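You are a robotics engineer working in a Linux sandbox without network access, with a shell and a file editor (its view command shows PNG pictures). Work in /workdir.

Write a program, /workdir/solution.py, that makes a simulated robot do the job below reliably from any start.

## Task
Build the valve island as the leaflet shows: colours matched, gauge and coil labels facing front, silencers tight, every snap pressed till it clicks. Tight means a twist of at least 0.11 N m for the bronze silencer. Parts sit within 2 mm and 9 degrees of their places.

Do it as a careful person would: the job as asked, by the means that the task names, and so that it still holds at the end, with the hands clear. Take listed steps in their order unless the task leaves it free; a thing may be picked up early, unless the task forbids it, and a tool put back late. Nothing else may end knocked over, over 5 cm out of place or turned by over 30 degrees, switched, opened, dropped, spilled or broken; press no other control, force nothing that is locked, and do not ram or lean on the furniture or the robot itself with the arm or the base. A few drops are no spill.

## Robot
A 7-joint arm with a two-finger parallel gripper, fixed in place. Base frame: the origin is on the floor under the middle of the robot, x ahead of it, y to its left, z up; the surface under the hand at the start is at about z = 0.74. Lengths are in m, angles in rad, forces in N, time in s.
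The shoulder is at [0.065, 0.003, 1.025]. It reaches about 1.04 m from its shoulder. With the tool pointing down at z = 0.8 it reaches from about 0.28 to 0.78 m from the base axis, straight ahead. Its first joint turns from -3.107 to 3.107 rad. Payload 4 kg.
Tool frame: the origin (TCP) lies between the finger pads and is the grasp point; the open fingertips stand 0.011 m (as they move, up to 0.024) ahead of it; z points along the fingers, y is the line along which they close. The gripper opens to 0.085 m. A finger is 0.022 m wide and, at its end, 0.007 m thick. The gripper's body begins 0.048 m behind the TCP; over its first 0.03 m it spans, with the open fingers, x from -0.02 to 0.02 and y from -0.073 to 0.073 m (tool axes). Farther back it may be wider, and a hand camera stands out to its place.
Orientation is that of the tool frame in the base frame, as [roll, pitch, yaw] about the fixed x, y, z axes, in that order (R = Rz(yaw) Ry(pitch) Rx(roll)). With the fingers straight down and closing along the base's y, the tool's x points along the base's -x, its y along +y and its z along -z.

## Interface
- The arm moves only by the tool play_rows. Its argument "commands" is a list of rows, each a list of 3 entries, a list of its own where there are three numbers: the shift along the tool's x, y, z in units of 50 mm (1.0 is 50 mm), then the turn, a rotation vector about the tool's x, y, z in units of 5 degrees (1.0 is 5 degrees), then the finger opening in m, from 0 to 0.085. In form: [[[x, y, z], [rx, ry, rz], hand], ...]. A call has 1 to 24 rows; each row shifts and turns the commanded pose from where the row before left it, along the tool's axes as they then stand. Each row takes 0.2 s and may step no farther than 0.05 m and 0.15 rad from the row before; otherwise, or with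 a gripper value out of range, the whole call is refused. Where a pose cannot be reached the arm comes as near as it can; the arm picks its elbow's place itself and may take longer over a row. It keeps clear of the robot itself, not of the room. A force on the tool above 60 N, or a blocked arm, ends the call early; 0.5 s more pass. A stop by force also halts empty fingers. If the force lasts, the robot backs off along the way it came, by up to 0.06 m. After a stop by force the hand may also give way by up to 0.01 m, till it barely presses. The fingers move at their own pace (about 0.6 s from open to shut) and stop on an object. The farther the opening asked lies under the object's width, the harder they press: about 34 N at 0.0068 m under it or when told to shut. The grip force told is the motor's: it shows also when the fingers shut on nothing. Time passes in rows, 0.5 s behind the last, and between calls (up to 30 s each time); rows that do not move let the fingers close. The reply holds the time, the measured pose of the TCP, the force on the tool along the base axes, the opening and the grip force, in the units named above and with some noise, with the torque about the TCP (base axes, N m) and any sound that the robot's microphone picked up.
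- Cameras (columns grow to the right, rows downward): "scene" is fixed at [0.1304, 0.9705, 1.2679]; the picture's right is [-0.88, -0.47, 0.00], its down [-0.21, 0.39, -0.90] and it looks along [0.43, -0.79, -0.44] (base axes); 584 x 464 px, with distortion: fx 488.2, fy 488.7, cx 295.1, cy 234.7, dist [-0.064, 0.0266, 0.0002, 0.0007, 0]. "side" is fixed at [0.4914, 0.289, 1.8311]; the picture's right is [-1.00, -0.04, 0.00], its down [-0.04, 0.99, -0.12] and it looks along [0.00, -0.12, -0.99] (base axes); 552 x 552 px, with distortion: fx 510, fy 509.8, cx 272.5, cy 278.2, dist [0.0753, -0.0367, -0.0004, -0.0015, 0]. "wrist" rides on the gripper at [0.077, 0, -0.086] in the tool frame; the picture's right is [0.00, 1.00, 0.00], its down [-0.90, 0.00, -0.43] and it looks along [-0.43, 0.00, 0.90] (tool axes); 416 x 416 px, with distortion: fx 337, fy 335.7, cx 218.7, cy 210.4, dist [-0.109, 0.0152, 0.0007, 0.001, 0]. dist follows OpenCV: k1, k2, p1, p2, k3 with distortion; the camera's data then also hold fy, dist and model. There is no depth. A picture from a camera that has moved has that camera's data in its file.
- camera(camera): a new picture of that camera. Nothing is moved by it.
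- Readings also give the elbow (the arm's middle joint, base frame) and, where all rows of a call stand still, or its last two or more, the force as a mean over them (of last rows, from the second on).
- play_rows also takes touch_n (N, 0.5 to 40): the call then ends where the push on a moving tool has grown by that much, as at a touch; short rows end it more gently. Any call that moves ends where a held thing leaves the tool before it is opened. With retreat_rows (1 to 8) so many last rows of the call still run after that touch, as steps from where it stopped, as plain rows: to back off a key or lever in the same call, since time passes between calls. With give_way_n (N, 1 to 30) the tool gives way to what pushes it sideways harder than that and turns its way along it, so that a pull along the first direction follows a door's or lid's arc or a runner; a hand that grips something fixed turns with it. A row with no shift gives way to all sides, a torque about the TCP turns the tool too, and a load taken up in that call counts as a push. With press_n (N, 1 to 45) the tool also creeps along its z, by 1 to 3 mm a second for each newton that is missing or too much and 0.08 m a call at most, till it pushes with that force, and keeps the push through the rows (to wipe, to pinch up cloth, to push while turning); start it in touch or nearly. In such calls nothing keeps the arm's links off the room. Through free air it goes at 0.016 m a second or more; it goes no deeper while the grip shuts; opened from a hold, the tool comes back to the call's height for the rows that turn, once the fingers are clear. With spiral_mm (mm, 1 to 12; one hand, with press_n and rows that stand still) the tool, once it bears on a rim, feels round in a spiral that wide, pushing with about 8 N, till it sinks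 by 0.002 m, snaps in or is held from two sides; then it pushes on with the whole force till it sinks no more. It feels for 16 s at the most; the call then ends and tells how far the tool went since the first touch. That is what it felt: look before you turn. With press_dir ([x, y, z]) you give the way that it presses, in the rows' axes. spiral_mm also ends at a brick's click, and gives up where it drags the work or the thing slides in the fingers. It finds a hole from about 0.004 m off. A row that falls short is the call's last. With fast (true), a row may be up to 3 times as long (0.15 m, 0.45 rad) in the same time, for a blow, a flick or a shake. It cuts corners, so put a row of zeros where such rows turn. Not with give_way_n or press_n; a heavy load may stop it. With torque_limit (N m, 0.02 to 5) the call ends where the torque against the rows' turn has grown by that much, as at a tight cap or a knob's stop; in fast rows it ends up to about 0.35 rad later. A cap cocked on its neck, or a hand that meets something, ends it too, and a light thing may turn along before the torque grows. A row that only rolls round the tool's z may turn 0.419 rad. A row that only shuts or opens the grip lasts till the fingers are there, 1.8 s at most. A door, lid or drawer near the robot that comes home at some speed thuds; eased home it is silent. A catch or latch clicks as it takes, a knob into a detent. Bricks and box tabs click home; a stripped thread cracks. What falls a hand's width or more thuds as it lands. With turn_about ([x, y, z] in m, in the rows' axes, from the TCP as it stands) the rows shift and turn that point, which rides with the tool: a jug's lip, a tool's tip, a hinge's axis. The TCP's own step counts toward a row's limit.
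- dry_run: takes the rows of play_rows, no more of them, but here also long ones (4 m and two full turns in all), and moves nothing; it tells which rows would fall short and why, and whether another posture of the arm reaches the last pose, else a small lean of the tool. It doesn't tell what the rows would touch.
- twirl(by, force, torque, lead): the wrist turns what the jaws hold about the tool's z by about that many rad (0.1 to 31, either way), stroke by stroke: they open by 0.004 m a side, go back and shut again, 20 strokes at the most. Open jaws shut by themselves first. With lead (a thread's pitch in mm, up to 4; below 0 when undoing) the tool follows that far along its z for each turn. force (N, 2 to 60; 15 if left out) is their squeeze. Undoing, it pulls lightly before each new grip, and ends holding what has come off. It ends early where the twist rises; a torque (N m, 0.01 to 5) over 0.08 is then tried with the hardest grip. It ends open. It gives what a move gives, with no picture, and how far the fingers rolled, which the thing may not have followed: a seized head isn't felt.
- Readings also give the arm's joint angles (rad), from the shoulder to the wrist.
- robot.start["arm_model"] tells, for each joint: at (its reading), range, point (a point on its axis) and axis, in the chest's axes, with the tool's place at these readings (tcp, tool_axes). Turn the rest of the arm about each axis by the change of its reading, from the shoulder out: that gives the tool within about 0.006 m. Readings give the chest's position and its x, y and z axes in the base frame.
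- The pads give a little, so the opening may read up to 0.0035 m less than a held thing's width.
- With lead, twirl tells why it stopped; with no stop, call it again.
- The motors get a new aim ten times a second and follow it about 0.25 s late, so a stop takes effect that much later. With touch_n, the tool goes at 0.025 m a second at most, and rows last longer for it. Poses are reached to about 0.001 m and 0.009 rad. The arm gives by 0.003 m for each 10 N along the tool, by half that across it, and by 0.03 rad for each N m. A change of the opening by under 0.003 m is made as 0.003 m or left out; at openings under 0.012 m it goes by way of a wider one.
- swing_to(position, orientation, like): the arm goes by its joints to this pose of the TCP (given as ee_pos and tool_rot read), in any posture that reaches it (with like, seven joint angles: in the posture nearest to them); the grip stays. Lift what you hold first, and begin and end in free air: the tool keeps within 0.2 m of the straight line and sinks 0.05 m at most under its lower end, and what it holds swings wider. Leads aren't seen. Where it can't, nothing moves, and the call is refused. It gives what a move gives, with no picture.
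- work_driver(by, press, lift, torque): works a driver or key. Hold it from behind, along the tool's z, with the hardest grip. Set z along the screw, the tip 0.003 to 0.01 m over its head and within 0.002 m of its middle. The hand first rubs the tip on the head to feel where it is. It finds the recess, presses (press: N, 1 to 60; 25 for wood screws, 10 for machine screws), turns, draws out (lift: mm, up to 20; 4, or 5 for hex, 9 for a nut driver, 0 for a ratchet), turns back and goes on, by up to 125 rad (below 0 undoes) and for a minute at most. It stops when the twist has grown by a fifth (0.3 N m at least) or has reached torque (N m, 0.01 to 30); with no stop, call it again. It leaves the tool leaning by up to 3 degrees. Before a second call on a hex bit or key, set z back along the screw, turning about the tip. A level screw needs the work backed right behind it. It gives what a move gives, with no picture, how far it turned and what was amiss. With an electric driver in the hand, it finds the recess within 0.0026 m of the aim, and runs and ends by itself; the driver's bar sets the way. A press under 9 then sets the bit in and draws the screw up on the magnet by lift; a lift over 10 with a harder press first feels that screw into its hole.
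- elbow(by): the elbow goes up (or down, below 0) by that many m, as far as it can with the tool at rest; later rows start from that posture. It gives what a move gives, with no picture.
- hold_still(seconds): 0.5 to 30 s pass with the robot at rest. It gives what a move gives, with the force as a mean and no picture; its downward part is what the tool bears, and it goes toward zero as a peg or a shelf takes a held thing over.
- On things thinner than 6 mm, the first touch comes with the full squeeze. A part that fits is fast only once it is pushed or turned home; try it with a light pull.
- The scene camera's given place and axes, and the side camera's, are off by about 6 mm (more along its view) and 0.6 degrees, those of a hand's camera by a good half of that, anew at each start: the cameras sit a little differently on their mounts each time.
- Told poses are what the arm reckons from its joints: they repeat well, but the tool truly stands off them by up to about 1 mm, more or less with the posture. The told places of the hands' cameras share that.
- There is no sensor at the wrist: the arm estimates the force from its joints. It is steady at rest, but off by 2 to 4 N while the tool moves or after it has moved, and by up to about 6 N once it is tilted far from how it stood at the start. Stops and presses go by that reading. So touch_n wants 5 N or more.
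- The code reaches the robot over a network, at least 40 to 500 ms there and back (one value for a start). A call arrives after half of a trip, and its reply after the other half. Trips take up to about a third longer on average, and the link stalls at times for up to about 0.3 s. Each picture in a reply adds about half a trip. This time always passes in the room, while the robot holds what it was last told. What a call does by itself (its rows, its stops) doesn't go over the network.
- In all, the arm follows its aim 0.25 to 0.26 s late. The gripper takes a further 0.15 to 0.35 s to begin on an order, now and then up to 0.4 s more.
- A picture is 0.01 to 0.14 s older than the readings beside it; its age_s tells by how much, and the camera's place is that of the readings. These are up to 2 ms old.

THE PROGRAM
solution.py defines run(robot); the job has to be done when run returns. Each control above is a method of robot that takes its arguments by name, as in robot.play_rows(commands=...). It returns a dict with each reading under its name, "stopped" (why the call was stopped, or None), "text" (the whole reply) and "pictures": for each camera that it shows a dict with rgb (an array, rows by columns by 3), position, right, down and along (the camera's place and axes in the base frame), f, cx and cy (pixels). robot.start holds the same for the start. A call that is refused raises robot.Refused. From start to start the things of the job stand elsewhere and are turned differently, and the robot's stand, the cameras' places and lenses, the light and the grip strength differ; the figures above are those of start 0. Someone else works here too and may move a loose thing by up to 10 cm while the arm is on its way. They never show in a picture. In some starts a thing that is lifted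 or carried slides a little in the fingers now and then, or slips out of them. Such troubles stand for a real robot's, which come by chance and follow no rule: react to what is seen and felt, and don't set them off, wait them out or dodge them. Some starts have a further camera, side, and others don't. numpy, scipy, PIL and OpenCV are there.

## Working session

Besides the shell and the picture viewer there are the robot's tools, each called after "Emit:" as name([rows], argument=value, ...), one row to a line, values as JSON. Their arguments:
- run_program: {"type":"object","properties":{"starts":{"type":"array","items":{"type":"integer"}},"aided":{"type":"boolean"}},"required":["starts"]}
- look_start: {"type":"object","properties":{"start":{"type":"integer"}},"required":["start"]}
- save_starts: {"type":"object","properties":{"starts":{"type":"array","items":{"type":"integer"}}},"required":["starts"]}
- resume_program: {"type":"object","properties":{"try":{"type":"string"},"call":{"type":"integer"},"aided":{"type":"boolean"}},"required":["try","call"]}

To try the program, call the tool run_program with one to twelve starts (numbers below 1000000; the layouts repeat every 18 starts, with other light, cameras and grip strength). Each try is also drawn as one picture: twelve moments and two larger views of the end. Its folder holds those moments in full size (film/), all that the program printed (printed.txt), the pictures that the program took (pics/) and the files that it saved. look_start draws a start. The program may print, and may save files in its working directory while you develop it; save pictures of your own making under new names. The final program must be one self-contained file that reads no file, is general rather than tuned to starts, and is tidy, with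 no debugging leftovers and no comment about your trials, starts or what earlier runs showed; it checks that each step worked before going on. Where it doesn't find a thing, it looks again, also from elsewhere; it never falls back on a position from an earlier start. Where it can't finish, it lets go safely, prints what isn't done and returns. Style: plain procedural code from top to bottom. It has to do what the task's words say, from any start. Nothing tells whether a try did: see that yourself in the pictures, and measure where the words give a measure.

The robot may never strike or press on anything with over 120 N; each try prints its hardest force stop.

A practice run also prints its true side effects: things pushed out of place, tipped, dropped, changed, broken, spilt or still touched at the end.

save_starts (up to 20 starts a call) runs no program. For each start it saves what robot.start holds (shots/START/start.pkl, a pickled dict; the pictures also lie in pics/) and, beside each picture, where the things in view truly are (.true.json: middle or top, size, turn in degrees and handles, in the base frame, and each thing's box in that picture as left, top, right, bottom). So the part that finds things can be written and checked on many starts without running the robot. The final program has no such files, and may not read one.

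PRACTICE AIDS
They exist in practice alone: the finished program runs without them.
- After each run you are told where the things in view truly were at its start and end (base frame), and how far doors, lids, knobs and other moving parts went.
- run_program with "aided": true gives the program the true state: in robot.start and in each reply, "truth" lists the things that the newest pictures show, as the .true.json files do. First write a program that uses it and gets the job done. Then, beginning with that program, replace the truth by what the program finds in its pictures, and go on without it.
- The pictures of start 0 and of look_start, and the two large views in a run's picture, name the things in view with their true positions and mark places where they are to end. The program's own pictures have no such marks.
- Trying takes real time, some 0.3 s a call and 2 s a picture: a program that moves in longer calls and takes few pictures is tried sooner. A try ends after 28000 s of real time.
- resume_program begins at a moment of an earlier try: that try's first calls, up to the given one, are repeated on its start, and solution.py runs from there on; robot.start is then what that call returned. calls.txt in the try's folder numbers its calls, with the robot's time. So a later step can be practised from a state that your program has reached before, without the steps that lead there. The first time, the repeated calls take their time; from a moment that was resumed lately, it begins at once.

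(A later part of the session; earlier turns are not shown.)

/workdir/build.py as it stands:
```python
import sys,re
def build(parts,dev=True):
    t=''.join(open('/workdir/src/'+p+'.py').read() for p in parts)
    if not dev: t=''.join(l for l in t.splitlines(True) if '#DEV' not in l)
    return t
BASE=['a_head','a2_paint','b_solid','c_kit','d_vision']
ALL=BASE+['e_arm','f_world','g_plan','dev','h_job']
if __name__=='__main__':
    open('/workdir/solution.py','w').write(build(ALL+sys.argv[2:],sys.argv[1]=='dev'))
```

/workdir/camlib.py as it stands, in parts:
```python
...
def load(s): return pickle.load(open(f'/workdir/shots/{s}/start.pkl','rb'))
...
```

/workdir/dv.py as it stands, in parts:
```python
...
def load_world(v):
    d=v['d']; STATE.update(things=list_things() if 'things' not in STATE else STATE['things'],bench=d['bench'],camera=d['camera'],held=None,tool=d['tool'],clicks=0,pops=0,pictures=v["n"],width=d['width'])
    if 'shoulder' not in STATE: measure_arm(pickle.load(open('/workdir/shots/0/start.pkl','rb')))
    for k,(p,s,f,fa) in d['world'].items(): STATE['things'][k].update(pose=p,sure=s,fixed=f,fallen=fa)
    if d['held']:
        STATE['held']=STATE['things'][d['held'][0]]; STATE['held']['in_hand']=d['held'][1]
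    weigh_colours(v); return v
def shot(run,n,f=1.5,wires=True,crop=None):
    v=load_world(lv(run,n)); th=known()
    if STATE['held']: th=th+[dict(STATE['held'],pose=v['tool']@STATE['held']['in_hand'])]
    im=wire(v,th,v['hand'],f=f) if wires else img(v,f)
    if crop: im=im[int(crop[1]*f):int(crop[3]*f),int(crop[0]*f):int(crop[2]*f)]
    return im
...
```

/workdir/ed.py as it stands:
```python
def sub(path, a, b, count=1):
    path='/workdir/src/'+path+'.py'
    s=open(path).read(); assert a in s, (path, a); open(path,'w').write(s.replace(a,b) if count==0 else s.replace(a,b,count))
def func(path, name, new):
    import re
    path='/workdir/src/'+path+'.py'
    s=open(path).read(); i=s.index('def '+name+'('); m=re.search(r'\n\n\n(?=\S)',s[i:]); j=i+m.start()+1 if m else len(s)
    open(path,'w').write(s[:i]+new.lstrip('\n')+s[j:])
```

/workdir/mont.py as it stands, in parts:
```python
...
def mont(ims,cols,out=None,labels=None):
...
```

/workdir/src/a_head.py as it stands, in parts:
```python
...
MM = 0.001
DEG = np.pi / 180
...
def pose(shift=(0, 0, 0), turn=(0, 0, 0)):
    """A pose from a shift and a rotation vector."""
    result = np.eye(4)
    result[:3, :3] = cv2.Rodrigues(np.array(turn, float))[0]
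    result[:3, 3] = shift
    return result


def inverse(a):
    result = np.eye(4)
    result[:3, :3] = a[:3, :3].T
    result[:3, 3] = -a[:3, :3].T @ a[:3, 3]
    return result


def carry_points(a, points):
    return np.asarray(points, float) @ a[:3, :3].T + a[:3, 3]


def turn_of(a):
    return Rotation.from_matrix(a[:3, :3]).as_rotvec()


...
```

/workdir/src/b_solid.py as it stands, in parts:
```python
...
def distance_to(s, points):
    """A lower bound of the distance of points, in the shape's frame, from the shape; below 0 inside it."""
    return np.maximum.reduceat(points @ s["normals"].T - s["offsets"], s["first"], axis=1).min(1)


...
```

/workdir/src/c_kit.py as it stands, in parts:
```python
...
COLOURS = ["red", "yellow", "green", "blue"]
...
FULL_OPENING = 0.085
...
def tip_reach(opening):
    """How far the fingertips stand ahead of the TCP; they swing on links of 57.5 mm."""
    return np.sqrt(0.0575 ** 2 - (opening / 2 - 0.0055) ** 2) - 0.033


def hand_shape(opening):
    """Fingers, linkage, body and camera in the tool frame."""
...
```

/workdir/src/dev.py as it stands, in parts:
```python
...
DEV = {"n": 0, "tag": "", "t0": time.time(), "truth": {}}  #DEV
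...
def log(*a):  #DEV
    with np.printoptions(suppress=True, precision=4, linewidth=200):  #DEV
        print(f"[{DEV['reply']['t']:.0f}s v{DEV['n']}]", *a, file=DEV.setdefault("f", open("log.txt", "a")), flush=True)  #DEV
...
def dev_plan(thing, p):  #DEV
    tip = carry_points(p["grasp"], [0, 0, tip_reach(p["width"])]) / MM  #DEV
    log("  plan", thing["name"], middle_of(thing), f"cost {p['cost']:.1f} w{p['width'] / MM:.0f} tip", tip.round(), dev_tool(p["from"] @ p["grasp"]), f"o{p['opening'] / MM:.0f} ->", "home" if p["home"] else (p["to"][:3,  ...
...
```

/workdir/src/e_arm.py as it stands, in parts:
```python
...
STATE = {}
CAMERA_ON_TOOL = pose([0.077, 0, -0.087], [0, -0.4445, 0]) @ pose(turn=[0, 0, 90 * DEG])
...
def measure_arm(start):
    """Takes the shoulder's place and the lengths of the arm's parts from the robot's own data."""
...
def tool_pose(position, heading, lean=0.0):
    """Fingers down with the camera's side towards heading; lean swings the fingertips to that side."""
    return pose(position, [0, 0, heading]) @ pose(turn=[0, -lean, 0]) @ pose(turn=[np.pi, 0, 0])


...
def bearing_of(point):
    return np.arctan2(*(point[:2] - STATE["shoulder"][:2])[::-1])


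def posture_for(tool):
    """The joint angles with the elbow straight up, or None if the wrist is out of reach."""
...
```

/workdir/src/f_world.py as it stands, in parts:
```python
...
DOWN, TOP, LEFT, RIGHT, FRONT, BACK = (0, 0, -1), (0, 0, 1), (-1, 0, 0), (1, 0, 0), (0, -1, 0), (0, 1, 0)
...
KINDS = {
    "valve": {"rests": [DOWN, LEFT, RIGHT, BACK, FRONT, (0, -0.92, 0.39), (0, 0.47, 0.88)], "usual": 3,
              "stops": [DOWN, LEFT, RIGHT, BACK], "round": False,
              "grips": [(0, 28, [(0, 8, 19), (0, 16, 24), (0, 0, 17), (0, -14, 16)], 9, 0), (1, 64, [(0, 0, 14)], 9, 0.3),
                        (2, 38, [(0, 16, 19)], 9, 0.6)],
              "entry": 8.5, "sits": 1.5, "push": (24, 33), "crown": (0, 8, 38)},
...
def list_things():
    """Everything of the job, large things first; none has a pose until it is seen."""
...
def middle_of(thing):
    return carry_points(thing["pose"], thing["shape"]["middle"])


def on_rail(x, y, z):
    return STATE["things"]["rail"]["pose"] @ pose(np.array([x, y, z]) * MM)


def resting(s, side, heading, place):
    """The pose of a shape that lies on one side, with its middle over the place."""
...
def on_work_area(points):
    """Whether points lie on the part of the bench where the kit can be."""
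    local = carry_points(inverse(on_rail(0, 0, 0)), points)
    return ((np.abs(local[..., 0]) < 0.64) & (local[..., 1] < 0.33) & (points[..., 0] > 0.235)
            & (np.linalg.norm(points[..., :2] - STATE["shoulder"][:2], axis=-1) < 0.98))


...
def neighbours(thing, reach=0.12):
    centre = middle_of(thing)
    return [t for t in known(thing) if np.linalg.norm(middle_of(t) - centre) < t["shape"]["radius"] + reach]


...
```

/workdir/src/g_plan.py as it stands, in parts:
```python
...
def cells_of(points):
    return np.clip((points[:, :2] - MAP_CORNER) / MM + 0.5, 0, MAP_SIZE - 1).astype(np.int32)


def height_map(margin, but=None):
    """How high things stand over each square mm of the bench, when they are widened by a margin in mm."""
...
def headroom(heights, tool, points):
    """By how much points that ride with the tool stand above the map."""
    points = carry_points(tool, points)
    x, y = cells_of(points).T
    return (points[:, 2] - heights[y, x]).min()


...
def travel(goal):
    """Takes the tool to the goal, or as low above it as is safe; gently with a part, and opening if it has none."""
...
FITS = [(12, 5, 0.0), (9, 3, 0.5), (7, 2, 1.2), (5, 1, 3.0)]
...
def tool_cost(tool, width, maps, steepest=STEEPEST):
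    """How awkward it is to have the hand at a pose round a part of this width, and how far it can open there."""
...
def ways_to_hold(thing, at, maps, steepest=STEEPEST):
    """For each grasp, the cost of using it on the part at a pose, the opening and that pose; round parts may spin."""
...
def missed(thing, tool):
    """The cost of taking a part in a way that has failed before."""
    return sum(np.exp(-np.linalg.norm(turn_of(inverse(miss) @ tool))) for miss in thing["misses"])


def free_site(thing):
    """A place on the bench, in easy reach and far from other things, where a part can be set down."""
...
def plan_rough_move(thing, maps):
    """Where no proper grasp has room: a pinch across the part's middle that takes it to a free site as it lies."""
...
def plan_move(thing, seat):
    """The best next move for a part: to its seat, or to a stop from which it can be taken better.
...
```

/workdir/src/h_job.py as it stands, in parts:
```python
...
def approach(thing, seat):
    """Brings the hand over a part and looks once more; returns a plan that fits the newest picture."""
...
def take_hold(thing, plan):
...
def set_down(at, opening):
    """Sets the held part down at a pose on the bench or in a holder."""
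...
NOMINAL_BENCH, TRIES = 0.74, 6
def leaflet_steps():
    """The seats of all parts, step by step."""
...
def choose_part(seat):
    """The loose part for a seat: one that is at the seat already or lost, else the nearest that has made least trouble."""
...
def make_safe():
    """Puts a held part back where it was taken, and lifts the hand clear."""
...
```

```bash
cd /workdir && cat > t_rand.py <<'E'
exec(open('/workdir/t_plan.py').read().split("def world")[0])
W=pickle.load(open('/tmp/worlds.pkl','rb'))
ST=pickle.load(open('/workdir/shots/0/start.pkl','rb'))
def rand_world(seed):
    r=np.random.default_rng(seed)
    STATE.update(opening=FULL_OPENING, camera=CAMERA_ON_TOOL, things=list_things(), held=None, bench=0.74, pictures=11,clicks=0,tool=tool_pose([.45,0,.95],0))
    measure_arm(ST); T=STATE['things']; base=W[r.integers(18)]
    for k in ('rail','holder 1','holder 2','silencer 1','silencer 2','gauge'): T[k].update(pose=base[k].copy(),sure=True)
    rail=base['rail']; STATE['bench']=rail[2,3]
    w=W[r.integers(18)]; T['leaflet'].update(pose=rail@inverse(w['rail'])@w['leaflet'],sure=True)
    for k,t in T.items():
        if t['sure']: continue
        for _ in range(500):
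            w=W[r.integers(18)]; k2=k if t['kind']!='cap' else f"{r.choice(COLOURS)} cap"
            a=rail@inverse(w['rail'])@w[k2]; m=carry_points(a,t['shape']['middle'])*[1,1,0]
            yaw=r.normal(0,.25) if t['kind'] in('valve','coil') and a[2,2]>.9 else r.uniform(-3.14,3.14)
            a=pose(m+[*r.normal(0,.025,2),0],[0,0,yaw])@pose(-m)@a
            x,y=cells_of(carry_points(a,t['shape']['skin'])).T
            if height_map(6)[y,x].max()<STATE['bench']+.001 and np.linalg.norm(carry_points(a,t['shape']['middle'])[:2]-STATE['shoulder'][:2])<.86: break
        t.update(pose=a,sure=True)
def dry(seed,verbose=False):
    rand_world(seed); notes=[]
    steps=leaflet_steps()
    while True:
        step=next((s for s in steps if not all(q['part'] for q in s)),[])
        seat=min((s for s in step if not s['part']),key=lambda s:s['tries']//2,default=None)
        if seat is None: return True,notes
        if seat['tries']==TRIES: return False,notes
        seat['tries']+=1; t=choose_part(seat); r=''
        for _ in range(6):
            p=plan_move(t,on_rail(*seat['place']))
            if p is None:
                loose=[q for q in neighbours(t,.06) if not q['fixed'] and q['kind'] in ("valve","plate","coil","cap","fitting")]
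                o=min(loose,key=lambda q:np.linalg.norm(middle_of(q)-middle_of(t))-q['shape']['radius']+.02*len(q['misses'])) if loose else None
                p=o and plan_move(o,None)
                if not p:
                    r+='X'
                    if o: o['misses'].append(STATE['tool'])
                    break
                r+='m'; o['pose']=p['to']; continue
            if verbose: dev_plan(t,p)
            r+='H' if p['home'] else 'r' if p['cost']>100 else 's'
            t['pose']=p['to']; STATE['tool']=p['to']@p['grasp']
            if p['home']: t['pose']=on_rail(*seat['place']); t['fixed']=True; seat['part']=t; break
        if r not in('H','sH'): notes.append(f"{t['name']}:{r}")
        if 'X' in r: seat['tries']+=seat['tries']%2
if __name__=='__main__':
    for s in range(int(sys.argv[1]),int(sys.argv[2])):
        t0=time.time(); ok,notes=dry(s,os.environ.get('V')); print(s,'ok' if ok else 'FAIL',notes,f'{time.time()-t0:.0f}s',flush=True)
E
(python t_rand.py 0 40 > /tmp/r1.txt 2>&1 &) ; (python t_rand.py 40 80 > /tmp/r2.txt 2>&1 &) ; sleep 560; cat /tmp/r1.txt /tmp/r2.txt
```

```text
0 ok ['red cap:rH'] 16s
1 ok [] 19s
2 ok [] 11s
3 ok [] 14s
4 ok [] 16s
5 ok [] 15s
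6 ok [] 13s
7 ok [] 15s
8 ok [] 11s
9 ok [] 12s
10 ok [] 11s
11 ok ['green cap:rH'] 15s
12 ok [] 17s
13 ok [] 13s
14 FAIL ['fitting:X', 'fitting:X', 'fitting:X'] 13s
15 ok [] 18s
16 ok [] 13s
17 ok [] 14s
18 ok ['fitting:rH'] 13s
19 ok [] 19s
20 ok [] 15s
21 ok [] 12s
22 ok [] 10s
23 ok [] 12s
24 ok [] 10s
25 ok [] 11s
26 ok [] 14s
27 ok [] 11s
28 ok ['green cap:rH'] 17s
29 ok [] 10s
30 FAIL ['green cap:X', 'green cap:X', 'green cap:X'] 8s
31 ok ['fitting:rH'] 13s
32 ok [] 14s
33 ok [] 19s
34 ok [] 9s
35 ok [] 12s
36 ok [] 12s
37 ok [] 14s
38 ok [] 14s
39 ok [] 15s
40 ok [] 22s
41 FAIL ['red valve:X', 'red valve:X', 'red valve:X'] 13s
42 ok [] 15s
43 ok [] 12s
44 ok [] 13s
45 ok [] 15s
46 ok [] 14s
47 ok [] 13s
48 ok [] 16s
49 ok [] 11s
50 ok [] 15s
51 ok [] 11s
52 ok [] 10s
53 ok [] 15s
54 ok [] 16s
55 ok [] 15s
56 ok [] 19s
57 ok [] 15s
58 ok [] 14s
59 ok [] 14s
60 ok [] 13s
61 ok [] 13s
62 ok [] 11s
63 ok [] 15s
64 ok [] 10s
65 ok [] 12s
66 ok [] 13s
67 ok ['fitting:X', 'fitting:rH'] 13s
68 ok [] 12s
69 ok ['red valve:mH'] 15s
70 ok [] 13s
71 ok [] 12s
72 ok [] 10s
73 ok [] 12s
74 ok [] 14s
75 ok [] 12s
76 ok [] 11s
77 ok [] 11s
78 ok [] 13s
79 ok [] 16s
```

```bash
cd /workdir && cat > t_rv.py <<'E'
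exec(open('/workdir/t_rand.py').read().split("if __name__")[0])
ims=[]
for s in map(int,sys.argv[1:]):
    ok,notes=dry(s); t=STATE['things'][notes[-1].split(':')[0]]
    hm=height_map(1); m=middle_of(t); c=cells_of(m[None])[0]
    im=np.clip((hm-STATE['bench'])/.08*200+40,0,255).astype(np.uint8); im=cv2.cvtColor(im,cv2.COLOR_GRAY2BGR)
    x,y=cells_of(carry_points(t['pose'],t['shape']['skin'])).T; im[y,x]=(0,0,255)
    im=im[c[1]-150:c[1]+150,c[0]-150:c[0]+150][::-1]
    ims.append(cv2.resize(im,None,fx=1.5,fy=1.5)); print(s,notes[-1],m,np.linalg.norm(m[:2]-STATE['shoulder'][:2]),t['pose'][2,:3])
mont(ims,3,'/workdir/v/a.png',sys.argv[1:])
E
python t_rv.py 14 30 41
```

```text
14 fitting:X [ 0.8914 -0.1633  0.7491] 0.8471607410515991 [-0.  1. -0.]
30 green cap:X [0.7051 0.5432 0.7472] 0.8432208771120047 [-0.  0.  1.]
41 red valve:X [0.7543 0.4734 0.7697] 0.8401706350121017 [-0. -0.  1.]
```

View /workdir/v/a.png

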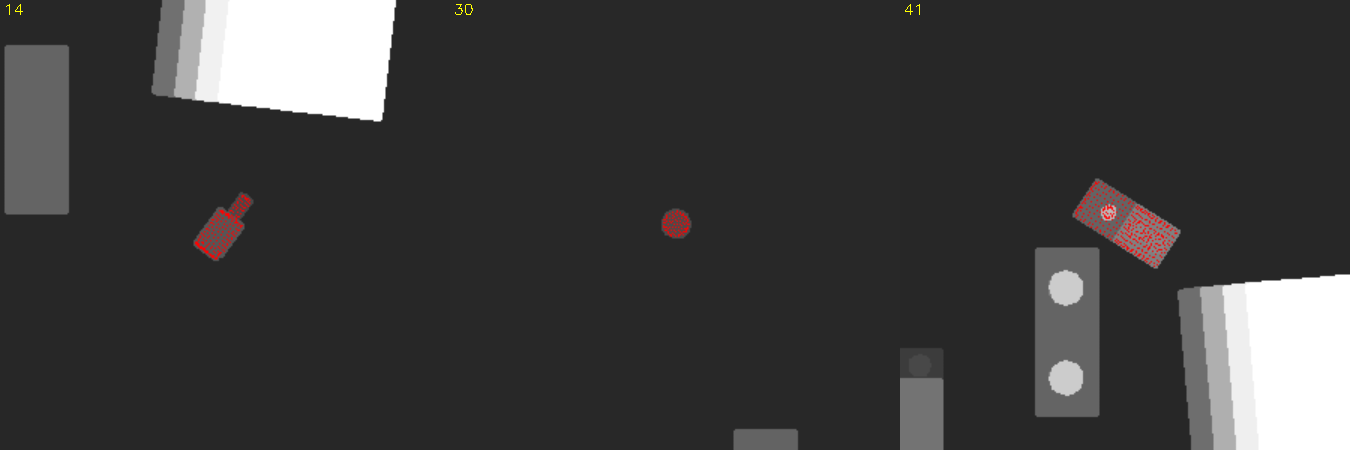

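```bash
cd /workdir && cat > t_reach.py <<'E'
exec(open('/workdir/t_rand.py').read().split("if __name__")[0])
rand_world(3); T=STATE['things']
print(STATE['lengths'],STATE['shoulder'])
for t in T.values():
    if t['kind'] in('valve','plate','coil','cap','fitting'): t.update(pose=None,sure=False)
seats={ (s['kind'],s['paint']):s for s in sum(leaflet_steps(),[])}
for name,side in [('red cap',DOWN),('coil 1',DOWN),('blanking plate',DOWN),('red valve',DOWN),('red valve',LEFT),('fitting',FRONT)]:
    t=T[name]; out=[]
    for rad in [.22,.26,.3,.78,.81,.84,.87,.9,.93]:
        r=''
        for hd in (0,50,90):
            t['pose']=resting(t['shape'],side,hd*DEG,STATE['shoulder']*[1,1,0]+[rad*np.cos(-.7),rad*np.sin(-.7),STATE['bench']])
            maps=[height_map(m,t) for _,m,_ in FITS]
            c,_=ways_to_hold(t,t['pose'],maps)
            r+='g' if np.isfinite(c).any() else 'r' if plan_rough_move(t,maps) else 'X'
        out.append(f'{rad}:{r}')
    print(name,side,*out,flush=True); t['pose']=None
for rad in [.78,.81,.84,.87,.9,.93]:
    print(rad,[(l,None if (p:=posture_for(tool_pose(STATE['shoulder']*[1,1,0]+[rad,0,.765],0,l*DEG))) is None else p[[1,3,5]].round(2).tolist()) for l in (15,30,45,60)])
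E
python t_reach.py; python - <<'E'
import pickle
s=pickle.load(open('/workdir/shots/0/start.pkl','rb')); print(s['arm_model']['range'])
E
```

```text
[np.float64(0.4208120245430256), np.float64(0.31443113713498544), np.float64(0.30950016155084636)] [0.0601 0.0001 1.0249]
red cap (0, 0, -1) 0.22:ggg 0.26:ggg 0.3:ggg 0.78:ggg 0.81:rrr 0.84:XXX 0.87:XXX 0.9:XXX 0.93:XXX
coil 1 (0, 0, -1) 0.22:ggg 0.26:ggg 0.3:ggg 0.78:ggg 0.81:ggg 0.84:ggg 0.87:ggg 0.9:ggg 0.93:XgX
blanking plate (0, 0, -1) 0.22:ggg 0.26:ggg 0.3:ggg 0.78:ggg 0.81:ggg 0.84:ggg 0.87:ggg 0.9:XgX 0.93:XgX
red valve (0, 0, -1) 0.22:ggg 0.26:ggg 0.3:ggg 0.78:ggg 0.81:ggg 0.84:ggg 0.87:ggg 0.9:ggg 0.93:XgX
red valve (-1, 0, 0) 0.22:ggg 0.26:ggg 0.3:ggg 0.78:ggg 0.81:ggg 0.84:ggg 0.87:ggg 0.9:Xgg 0.93:XgX
fitting (0, -1, 0) 0.22:ggg 0.26:ggg 0.3:ggg 0.78:ggg 0.81:ggg 0.84:ggg 0.87:Xgg 0.9:XgX 0.93:XgX
0.78 [(15, [1.25, 0.62, 1.01]), (30, [1.09, 1.12, 0.41]), (45, [1.06, 1.42, -0.12]), (60, [1.13, 1.58, -0.61])]
0.81 [(15, None), (30, [1.16, 0.95, 0.51]), (45, [1.11, 1.28, -0.03]), (60, [1.16, 1.46, -0.53])]
0.84 [(15, None), (30, [1.24, 0.75, 0.63]), (45, [1.16, 1.14, 0.06]), (60, [1.2, 1.33, -0.44])]
0.87 [(15, None), (30, [1.36, 0.47, 0.79]), (45, [1.23, 0.97, 0.16]), (60, [1.24, 1.19, -0.34])]
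0.9 [(15, None), (30, None), (45, [1.3, 0.77, 0.28]), (60, [1.3, 1.04, -0.24])]
0.93 [(15, None), (30, None), (45, [1.41, 0.51, 0.44]), (60, [1.37, 0.86, -0.13])]
[[-3.05433, 3.05433], [-2.19911, 2.19911], [-3.05433, 3.05433], [0.03491, 2.53073], [-3.05433, 3.05433], [-2.04204, 2.04204], [-3.05433, 3.05433]]
```

```bash
cd /workdir && python - <<'E'
from ed import sub, func
func('g_plan','plan_rough_move','''
def plan_rough_move(thing, maps):
    """Where no proper grasp has room: a pinch across the part's middle that takes it to a free site as it lies."""
    points = carry_points(thing["pose"], thing["shape"]["skin"])
    narrowest = min(grip[1] for grip in KINDS[thing["kind"]]["grips"]) * MM
    middle, site, best = np.average(points, 0, thing["shape"]["skin_area"]), free_site(thing), (np.inf, None)
    foot, swing = np.array([*middle[:2], points[:, 2].min()]), bearing_of(site) - bearing_of(middle)
    carries = [pose(site, [0, 0, swing + turn * DEG]) @ pose(-foot) for turn in (0, 50, -50, 100, -100, 150, -150)]
    for heading, lean, aside, depth in product(range(-180, 180, 10), range(-45, 61, 15), (0, 5, -5), (7, 4, 1, -0.5, -2, -4)):
        tool = tool_pose(middle, heading * DEG, lean * DEG) @ pose([aside * MM, 0, depth * MM - tip_reach(narrowest)])
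        local = carry_points(inverse(tool), points)
        between = local[(np.abs(local[:, 0]) < 11 * MM) & (local[:, 2] < tip_reach(narrowest)), 1]
        tool, width = tool @ pose([0, (between.min() + between.max()) / 2, 0]), np.ptp(between)
        grasp = inverse(thing["pose"]) @ tool
        cost, opening = tool_cost(tool, width, maps)
        cost += 40 * width + 0.1 * abs(aside) + (7 - depth) ** 2 / 20 + cost_of_coming(thing, tool)
        if (cost < best[0] and width < 0.072 and headroom(maps[-1], tool, hand_shape(narrowest)["points"]) > 1 * MM
                and distance_to(thing["shape"], carry_points(grasp, hand_shape(opening)["points"])).min() > 0):
            carry = next((c for c in carries if np.isfinite(tool_cost(c @ tool, width, maps)[0])), None)
            if carry is not None:
                best = (cost, {"grasp": grasp, "width": narrowest, "widest": opening, "from": thing["pose"], "opening": opening,
                               "to": carry @ thing["pose"], "release": opening, "home": False, "steady": True})
                best[1]["cost"] = cost + 100  #DEV
    return best[1]
''')
func('g_plan','missed','''
def cost_of_coming(thing, tool):
    """The cost of turning the hand to a pose, and of taking a part there in a way that has failed before."""
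    turns = [np.linalg.norm(turn_of(inverse(a) @ tool)) for a in [STATE["tool"]] + thing["misses"]]
    return 0.15 * turns[0] + np.exp(-np.array(turns[1:])).sum()
''')
sub('g_plan','''        tool = picks[k][0] @ grasps[k]["tool"]
        start[k] += own[k] + 0.15 * np.linalg.norm(turn_of(inverse(STATE["tool"]) @ tool)) + missed(thing, tool)
''','''        start[k] += own[k] + cost_of_coming(thing, picks[k][0] @ grasps[k]["tool"])
''')
E
grep -n "missed(" src/*.py; python t_reach.py | head -7; for s in 14 30 41; do python t_rand.py $s $((s+1)); done
```

```text
[np.float64(0.4208120245430256), np.float64(0.31443113713498544), np.float64(0.30950016155084636)] [0.0601 0.0001 1.0249]
red cap (0, 0, -1) 0.22:ggg 0.26:ggg 0.3:ggg 0.78:ggg 0.81:rrr 0.84:rrr 0.87:rrr 0.9:rrr 0.93:rrr
coil 1 (0, 0, -1) 0.22:ggg 0.26:ggg 0.3:ggg 0.78:ggg 0.81:ggg 0.84:ggg 0.87:ggg 0.9:ggg 0.93:rgr
blanking plate (0, 0, -1) 0.22:ggg 0.26:ggg 0.3:ggg 0.78:ggg 0.81:ggg 0.84:ggg 0.87:ggg 0.9:rgr 0.93:rgr
red valve (0, 0, -1) 0.22:ggg 0.26:ggg 0.3:ggg 0.78:ggg 0.81:ggg 0.84:ggg 0.87:ggg 0.9:ggg 0.93:rgr
red valve (-1, 0, 0) 0.22:ggg 0.26:ggg 0.3:ggg 0.78:ggg 0.81:ggg 0.84:ggg 0.87:ggg 0.9:rgg 0.93:rgr
fitting (0, -1, 0) 0.22:ggg 0.26:ggg 0.3:ggg 0.78:ggg 0.81:ggg 0.84:ggg 0.87:rgg 0.9:rgr 0.93:rgr
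14 ok ['fitting:rH'] 15s
30 ok ['green cap:rH'] 17s
41 ok ['red valve:rH'] 21sException ignored on flushing sys.stdout:
BrokenPipeError: [Errno 32] Broken pipe
```

```bash
cd /workdir && python - <<'E'
from ed import sub, func
func('g_plan','plan_rough_move','''
def pinch_of(thing, tool, width):
    """Centres the fingers on a part: the tool's pose, the width between the pads and how squarely they meet it."""
    a = inverse(tool) @ thing["pose"]
    x, y, z = carry_points(a, thing["shape"]["skin"]).T
    between = (np.abs(x) < 11 * MM) & (z < tip_reach(width))
    y, facing = y[between], thing["shape"]["skin_normal"][between] @ a[1, :3]
    square = min(facing[y > y.max() - MM].max(), -facing[y < y.min() + MM].min())
    return tool @ pose([0, (y.min() + y.max()) / 2, 0]), np.ptp(y), square


def plan_rough_move(thing, maps):
    """Where no proper grasp has room: a pinch across the part's middle that takes it to a free site as it lies."""
    points = carry_points(thing["pose"], thing["shape"]["skin"])
    narrowest = min(grip[1] for grip in KINDS[thing["kind"]]["grips"]) * MM
    middle, site, best = np.average(points, 0, thing["shape"]["skin_area"]), free_site(thing), (np.inf, None)
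    foot, swing = np.array([*middle[:2], points[:, 2].min()]), bearing_of(site) - bearing_of(middle)
    carries = [pose(site, [0, 0, swing + turn * DEG]) @ pose(-foot) for turn in (0, 50, -50, 100, -100, 150, -150)]
    for heading, lean, aside, depth in product(range(-180, 180, 10), range(-45, 61, 15), (0, 5, -5), (7, 4, 1, -0.5, -2, -4)):
        tool = tool_pose(middle, heading * DEG, lean * DEG) @ pose([aside * MM, 0, depth * MM - tip_reach(narrowest)])
        tool, width, square = pinch_of(thing, tool, narrowest)
        grasp = inverse(thing["pose"]) @ tool
        cost, opening = tool_cost(tool, width, maps)
        cost += 40 * width + 30 * (1 - square) + 0.1 * abs(aside) + (7 - depth) ** 2 / 20 + cost_of_coming(thing, tool)
        if (cost < best[0] and width < 0.072 and headroom(maps[-1], tool, hand_shape(narrowest)["points"]) > 1 * MM
                and distance_to(thing["shape"], carry_points(grasp, hand_shape(opening)["points"])).min() > 0):
            carry = next((c for c in carries if np.isfinite(tool_cost(c @ tool, width, maps)[0])), None)
            if carry is not None:
                best = (cost, {"grasp": grasp, "width": narrowest, "widest": opening, "from": thing["pose"], "opening": opening,
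                               "to": carry @ thing["pose"], "release": opening, "home": False, "steady": True})
                best[1]["cost"] = cost + 100  #DEV
    return best[1]
''')
E
for s in 14 30 41 0 11 18; do V=1 python t_rand.py $s $((s+1)) | grep "cost 1[0-9][0-9]\|ok\|FAIL" | cut -c1-200; done; python t_plan.py 6 | cut -c1-170
```

```text
  plan fitting [ 0.8914 -0.1633  0.7491] cost 105.2 w18 tip [ 5. -1.  5.] h-20 l30 o58 -> (array([ 0.52, -0.17,  0.75]), array([-0.,  1., -0.])) h-79 l30 o58
14 ok ['fitting:rsH'] 17s
  plan green cap [0.7051 0.5432 0.7472] cost 103.9 w17 tip [2. 4. 9.] h30 l30 o29 -> (array([0.43, 0.31, 0.74]), array([-0.,  0.,  1.])) h-20 l30 o29
30 ok ['green cap:rH'] 17s
  plan red valve [0.7543 0.4734 0.7697] cost 104.1 w28 tip [-8. -0. 15.] h60 l30 o77 -> (array([0.38, 0.36, 0.74]), array([-0., -0.,  1.])) h124 l30 o77
41 ok ['red valve:rH'] 21s
  plan red cap [0.731  0.4622 0.7467] cost 103.9 w17 tip [ 4. -3.  9.] h20 l30 o29 -> (array([0.46, 0.27, 0.74]), array([-0., -0.,  1.])) h-31 l30 o29
0 ok ['red cap:rH'] 14s
  plan green cap [0.7272 0.4991 0.7467] cost 103.9 w17 tip [-5. -1.  9.] h10 l30 o29 -> (array([0.43, 0.31, 0.74]), array([-0., -0.,  1.])) h-37 l30 o29
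11 ok ['green cap:rH'] 16s
  plan fitting [ 0.8407 -0.1342  0.749 ] cost 102.8 w18 tip [-1. -4.  6.] h-30 l15 o57 -> (array([ 0.52, -0.11,  0.75]), array([-0.,  1.,  0.])) h-33 l15 o57
18 ok ['fitting:rH'] 17s
== 6
2.7s  plan red valve [0.6452 0.4875 0.7541] cost 12.1 w64 tip [-9.  0. 16.] h94 l15 o76 -> (array([0.4 , 0.18, 0.75]), array([1., 0., 0.])) h-45 l15 o76
1.7s  plan red valve [0.4253 0.1627 0.7541] cost 7.4 w64 tip [-1.  0. 11.] h135 l60 o76 -> home h-90 l-30 o76
2.0s  plan green valve [ 0.637  -0.084   0.7541] cost 11.4 w38 tip [-9. 16. 19.] h54 l0 o50 -> (array([ 0.46, -0.27,  0.75]), array([1., 0., 0.])) h-45 l-0 o50
1.9s  plan green valve [ 0.4381 -0.2955  0.7541] cost 6.8 w64 tip [-1.  0. 11.] h45 l60 o76 -> home h-90 l-30 o76
5.4s  plan fitting [0.5233 0.0303 0.7495] cost 108.7 w18 tip [-5.  3. 15.] h-20 l15 o42 -> (array([ 0.52, -0.14,  0.75]), array([-0.,  1., -0.])) h-41 l15 o42
2.1s  plan fitting [ 0.5199 -0.1455  0.7493] cost 8.1 w18 tip [ 0.  0. 12.] h38 l30 o30 -> home h-75 l-60 o30
```

```bash
cd /workdir && cat > t_rough.py <<'E'
exec(open('/workdir/t_plan.py').read().split("def world")[0])
run,n,name=sys.argv[1],int(sys.argv[2]),sys.argv[3]
v=load_world(lv('/workdir/runs/'+run,n)); thing=STATE['things'][name]
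if os.environ.get('BARE'):
    for t in STATE['things'].values():
        if t['fixed'] and t['kind'] not in('rail','leaflet'): t['pose']=None; t['sure']=False
maps=[height_map(m,thing) for _,m,_ in FITS]
c,_=ways_to_hold(thing,thing['pose'],maps); print('proper',np.isfinite(c).sum(),c.min())
points = carry_points(thing["pose"], thing["shape"]["skin"]); narrowest = min(grip[1] for grip in KINDS[thing["kind"]]["grips"]) * MM
middle=np.average(points, 0, thing["shape"]["skin_area"]); out=[]
print('axis',np.arctan2(thing['pose'][1,2],thing['pose'][0,2])/DEG, middle)
for heading, lean, aside, depth in product(range(-180, 180, 10), range(-45, 61, 15), (0, 5, -5,10,-10), (7, 4, 1, -0.5, -2, -4)):
    tool = tool_pose(middle, heading * DEG, lean * DEG) @ pose([aside * MM, 0, depth * MM - tip_reach(narrowest)])
    tool, width, square = pinch_of(thing, tool, narrowest)
    grasp = inverse(thing["pose"]) @ tool
    cost, opening = tool_cost(tool, width, maps)
    if np.isfinite(cost) and headroom(maps[-1], tool, hand_shape(narrowest)["points"]) > 1 * MM and distance_to(thing["shape"], carry_points(grasp, hand_shape(opening)["points"])).min() > 0:
        out.append((round(cost+40 * width + 30 * (1 - square) + 0.1 * abs(aside) + (7 - depth) ** 2 / 20,1),heading,lean,aside,depth,round(width*1000),round(opening*1000),round(float(square),2),round(float(cost),1)))
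seen=set()
for o in sorted(out):
    if (o[1],o[3]) not in seen: print(*o); seen.add((o[1],o[3]))
    if len(seen)>14: break
cv2.imwrite('/workdir/v/a.png',shot('/workdir/runs/'+run,n,2))
E
python t_rough.py 018_start96 94 fitting; BARE=1 python t_rough.py 018_start96 94 fitting | head -8; cp v/a.png v/b.png; python t_rough.py 019_start108 61 fitting; BARE=1 python t_rough.py 019_start108 61 fitting | head -8; python -c "
import cv2,numpy as np
cv2.imwrite('v/a.png',np.hstack([cv2.imread('v/b.png'),cv2.imread('v/a.png')]))"
```

```text
proper 0 inf
axis -120.42706671185563 [0.5201 0.0267 0.7486]
4.2 -10 0 -10 7 32 44 0.94 0.0
6.4 0 0 -10 7 33 45 0.86 0.0
6.7 -10 0 0 7 46 51 0.94 3.0
7.3 30 0 -10 4 26 35 0.86 0.5
7.6 0 0 5 7 44 51 0.86 1.2
8.3 -150 0 10 4 26 35 0.86 1.6
8.4 -30 15 -10 -4 28 40 1.0 0.2
8.4 -30 15 -5 -4 28 37 1.0 0.7
8.5 -20 15 -5 -4 30 42 0.98 0.2
8.8 -20 0 -10 -4 29 41 0.98 0.0
9.0 10 0 -5 7 32 44 0.76 0.0
9.1 40 15 -10 1 23 28 0.93 3.3
9.2 -20 15 0 -4 30 37 0.98 1.4
9.3 20 0 -10 7 29 41 0.76 0.0
9.4 150 -15 5 -4 28 37 1.0 1.7
proper 0 inf
axis -120.42706671185563 [0.5201 0.0267 0.7486]
4.2 -10 0 -10 7 32 44 0.94 0.0
6.4 0 0 -10 7 33 45 0.86 0.0
6.7 -10 0 0 7 46 51 0.94 3.0
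7.3 30 0 -10 4 26 35 0.86 0.5
7.6 0 0 5 7 44 51 0.86 1.2
8.2 -30 0 -10 -4 28 40 1.0 0.1
proper 0 inf
axis 75.57401582092616 [0.6476 0.3401 0.7493]
2.8 0 0 0 7 46 58 0.97 0.0
3.0 -10 0 5 7 45 54 1.0 0.6
3.0 -10 0 10 7 45 57 1.0 0.1
3.3 0 0 5 7 46 58 0.97 0.0
3.9 -180 0 0 7 46 58 0.97 1.1
3.9 170 0 -10 7 45 57 1.0 1.0
3.9 170 0 -5 7 45 54 1.0 1.5
4.3 -20 0 10 7 46 53 1.0 1.3
4.4 -180 0 -5 7 46 58 0.97 1.1
5.0 10 0 10 7 32 44 0.91 0.0
5.0 160 0 -10 7 46 53 1.0 2.0
6.2 -170 0 -10 7 32 44 0.91 1.2
8.1 20 0 10 7 33 42 0.82 0.5
9.2 -20 0 5 -4 29 36 1.0 1.3
9.2 0 0 10 -4 30 42 0.97 0.0
proper 0 inf
axis 75.57401582092616 [0.6476 0.3401 0.7493]
2.8 0 0 0 7 46 58 0.97 0.0
3.0 -10 0 5 7 45 54 1.0 0.6
3.0 -10 0 10 7 45 57 1.0 0.1
3.3 0 0 5 7 46 58 0.97 0.0
3.9 -180 0 0 7 46 58 0.97 1.1
3.9 170 0 -10 7 45 57 1.0 1.0
```

View /workdir/v/a.png

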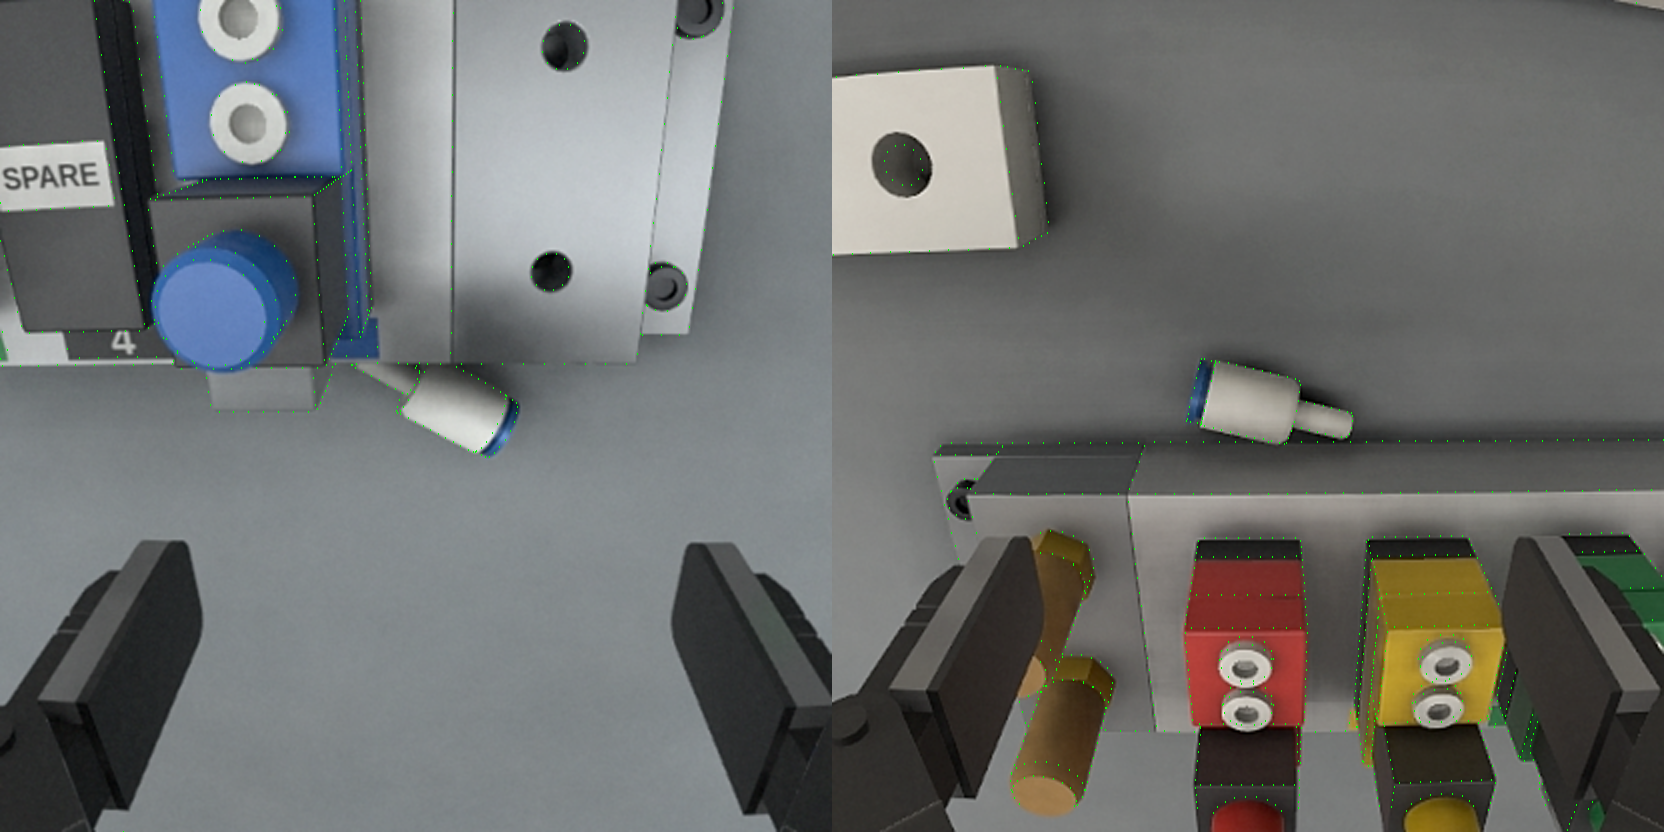

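```bash
cd /workdir && python - <<'E'
from ed import sub, func
func('g_plan','pinch_of','''
def pinch_of(thing, tool, width):
    """Centres the fingers on a part: the tool's pose, the width between the pads, and how much a small miss changes that."""
    x, y, z = carry_points(inverse(tool) @ thing["pose"], thing["shape"]["skin"]).T
    beyond = np.maximum(np.abs(x) - 11 * MM, z - tip_reach(width))
    least, between, most = (y[beyond <= max(miss * MM, beyond.min())] for miss in (-2, 0, 2))
    return tool @ pose([0, (between.min() + between.max()) / 2, 0]), np.ptp(between), np.ptp(most) - np.ptp(least)
''')
sub('g_plan','tool, width, square = pinch_of','tool, width, doubt = pinch_of')
sub('g_plan','30 * (1 - square)','700 * doubt')
s=open('t_rough.py').read().replace('30 * (1 - square)','700*square').replace('round(float(square),2)','round(float(square)*1000,1)').replace(',10,-10)',')').replace('>14','>6')
open('t_rough.py','w').write(s)
E
python t_rough.py 018_start96 94 fitting;  python t_rough.py 019_start108 61 fitting; python t_rough.py 018_start96 53 "red cap"; grep -n "red cap" runs/018_start96/log.txt | sed -n 8,20p | cut -c1-180; for s in 14 30 41 18; do V=1 python t_rand.py $s $((s+1)) | grep "cost 1[0-9][0-9]\|ok\|FAIL" | cut -c1-200; done
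```

```text
proper 0 inf
axis -120.42706671185563 [0.5201 0.0267 0.7486]
2.6 10 0 -5 7 32 44 1.2 0.0
2.9 20 0 -5 7 31 38 0.0 1.2
3.5 0 0 5 7 44 51 0.0 1.2
3.7 0 0 0 7 44 56 2.8 0.0
4.2 -160 0 5 7 31 38 0.0 2.5
4.8 -10 0 0 7 46 51 0.0 3.0
6.1 -10 0 -5 7 45 57 5.4 0.0
proper 0 inf
axis 75.57401582092616 [0.6476 0.3401 0.7493]
1.9 0 0 0 7 46 58 0.0 0.0
2.4 0 0 5 7 46 58 0.0 0.0
2.9 -180 0 0 7 46 58 0.0 1.1
3.1 -10 0 5 7 45 54 0.2 0.6
3.4 -180 0 -5 7 46 58 0.0 1.1
4.0 170 0 -5 7 45 54 0.2 1.5
8.7 10 0 5 7 40 49 8.7 0.5
proper 0 inf
axis -57.37119700628111 [0.7172 0.2798 0.7478]
1.5 90 0 -5 7 20 32 0.0 0.2
1.9 -90 0 5 7 20 32 0.0 0.6
2.0 80 0 -5 7 20 29 0.0 0.7
2.1 100 0 -5 7 19 28 0.0 0.8
2.3 -80 0 5 7 19 28 0.0 1.0
2.5 -100 0 5 7 20 29 0.0 1.2
2.9 90 15 0 4 20 27 0.0 1.6
193:[679s v51] == red cap
194:[684s v52]   found red cap [0.7172 0.2798 0.7478] up [ 0.  1. -0.] yaw 33 e/c/s 0.73 0.98 1.00
195:[684s v52]   plan red cap [0.7172 0.2798 0.7478] cost 101.7 w17 tip [-3. -7. 11.] h90 l-0 o32 -> (array([0.4 , 0.34, 0.75]), array([ 0.,  1., -0.])) h111 l-0 o32
197:[693s v53]   plan red cap [0.7172 0.2801 0.7478] cost 101.5 w17 tip [-3. -7. 11.] h90 l0 o32 -> (array([0.4 , 0.34, 0.75]), array([-0.,  1., -0.])) h111 l0 o32
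200:[705s v53] TROUBLE red cap the fingers did not shut on it
266:[975s v68] == red cap
267:[975s v68]   plan red cap [0.7172 0.2801 0.7478] cost 102.2 w17 tip [-3. -7. 11.] h-90 l-0 o32 -> (array([0.43, 0.3 , 0.75]), array([-0.,  1., -0.])) h-75 l-0 o32
268:[983s v69]   lost red cap [0.7204 0.2782 0.7478] e/c/s 0.03 -1.01 1.00
269:[983s v69]   found red cap [0.6813 0.2087 0.7478] up [-0.  1.  0.] yaw -118 e/c/s 0.86 0.95 1.00
271:[983s v69]   plan red cap [0.6813 0.2087 0.7478] cost 12.2 w17 tip [0. 6. 8.] h-28 l-0 o29 -> (array([0.44, 0.3 , 0.75]), array([ 0., -1.,  0.])) h90 l-0 o29
273:[1003s v70]   plan red cap [0.6818 0.2083 0.7478] cost 12.1 w17 tip [0. 6. 8.] h-28 l-0 o29 -> (array([0.44, 0.3 , 0.75]), array([ 0., -1.,  0.])) h90 l-0 o29
276:[1030s v70] DROP red cap
277:[1034s v70] TROUBLE red cap it slipped out of the fingers
  plan fitting [ 0.8914 -0.1633  0.7491] cost 104.3 w18 tip [6. 1. 7.] h10 l45 o43 -> (array([ 0.51, -0.15,  0.75]), array([-0.,  1., -0.])) h51 l45 o43
14 ok ['fitting:rH'] 16s
  plan green cap [0.7051 0.5432 0.7472] cost 103.8 w17 tip [2. 4. 9.] h30 l30 o29 -> (array([0.43, 0.31, 0.74]), array([-0.,  0.,  1.])) h-20 l30 o29
30 ok ['green cap:rH'] 18s
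  plan red valve [0.7543 0.4734 0.7697] cost 104.1 w28 tip [-2.  1. 15.] h40 l30 o80 -> (array([0.38, 0.36, 0.74]), array([-0., -0.,  1.])) h104 l30 o80
41 ok ['red valve:rH'] 25s
  plan fitting [ 0.8407 -0.1342  0.749 ] cost 102.6 w18 tip [-2. -4.  8.] h-10 l15 o57 -> (array([ 0.53, -0.11,  0.75]), array([-0.,  1.,  0.])) h37 l15 o57
18 ok ['fitting:rH'] 18s
```

```bash
cd /workdir && cat > src/x_far.py <<'E'


_free_site = free_site
def far_site(radius):
    def site(thing):
        room = cv2.distanceTransform((height_map(1, thing) < STATE["bench"] + 1 * MM).astype(np.uint8), cv2.DIST_L2, 5) * MM
        spots = np.array([pose(turn=[0, 0, b])[:3, 0] * radius + STATE["shoulder"] for b in np.arange(-40, 50, 2) * DEG])
        spots[:, 2] = STATE["bench"]; spots = spots[on_work_area(spots)]
        x, y = cells_of(spots).T
        return spots[np.argmax(np.minimum(room[y, x], 0.12) + 0.001 * np.random.default_rng(len(thing["name"])).random(len(x)))]
    return site
def shift_part(name):
    thing = STATE["things"][name]
    try:
        plan = approach(thing, None); take_hold(thing, plan); set_down(plan["to"], plan["release"]); print(name, "moved to", plan["to"][:2, 3].round(3))
    except Trouble as t:
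        log("TROUBLE", name, t); print(name, t); make_safe()
def build_island(steps):
    global free_site
    r = np.random.default_rng(int(STATE["robot"].start["pictures"]["wrist"]["rgb"].sum()))
    shift_part("fitting")
    for name, radius in [("red cap", r.uniform(.81, .86)), ("blue cap", r.uniform(.85, .9)), ("fitting", r.uniform(.84, .9)), ("blanking plate", r.uniform(.86, .91))]:
        free_site = far_site(radius); log("FAR", name, radius)
        shift_part(name)
        free_site = _free_site
        travel(tool_pose([.5, 0, .9], 0))
        shift_part(name)
E
python build.py dev x_far && python -c "import solution"
```

```text
(no output)
```

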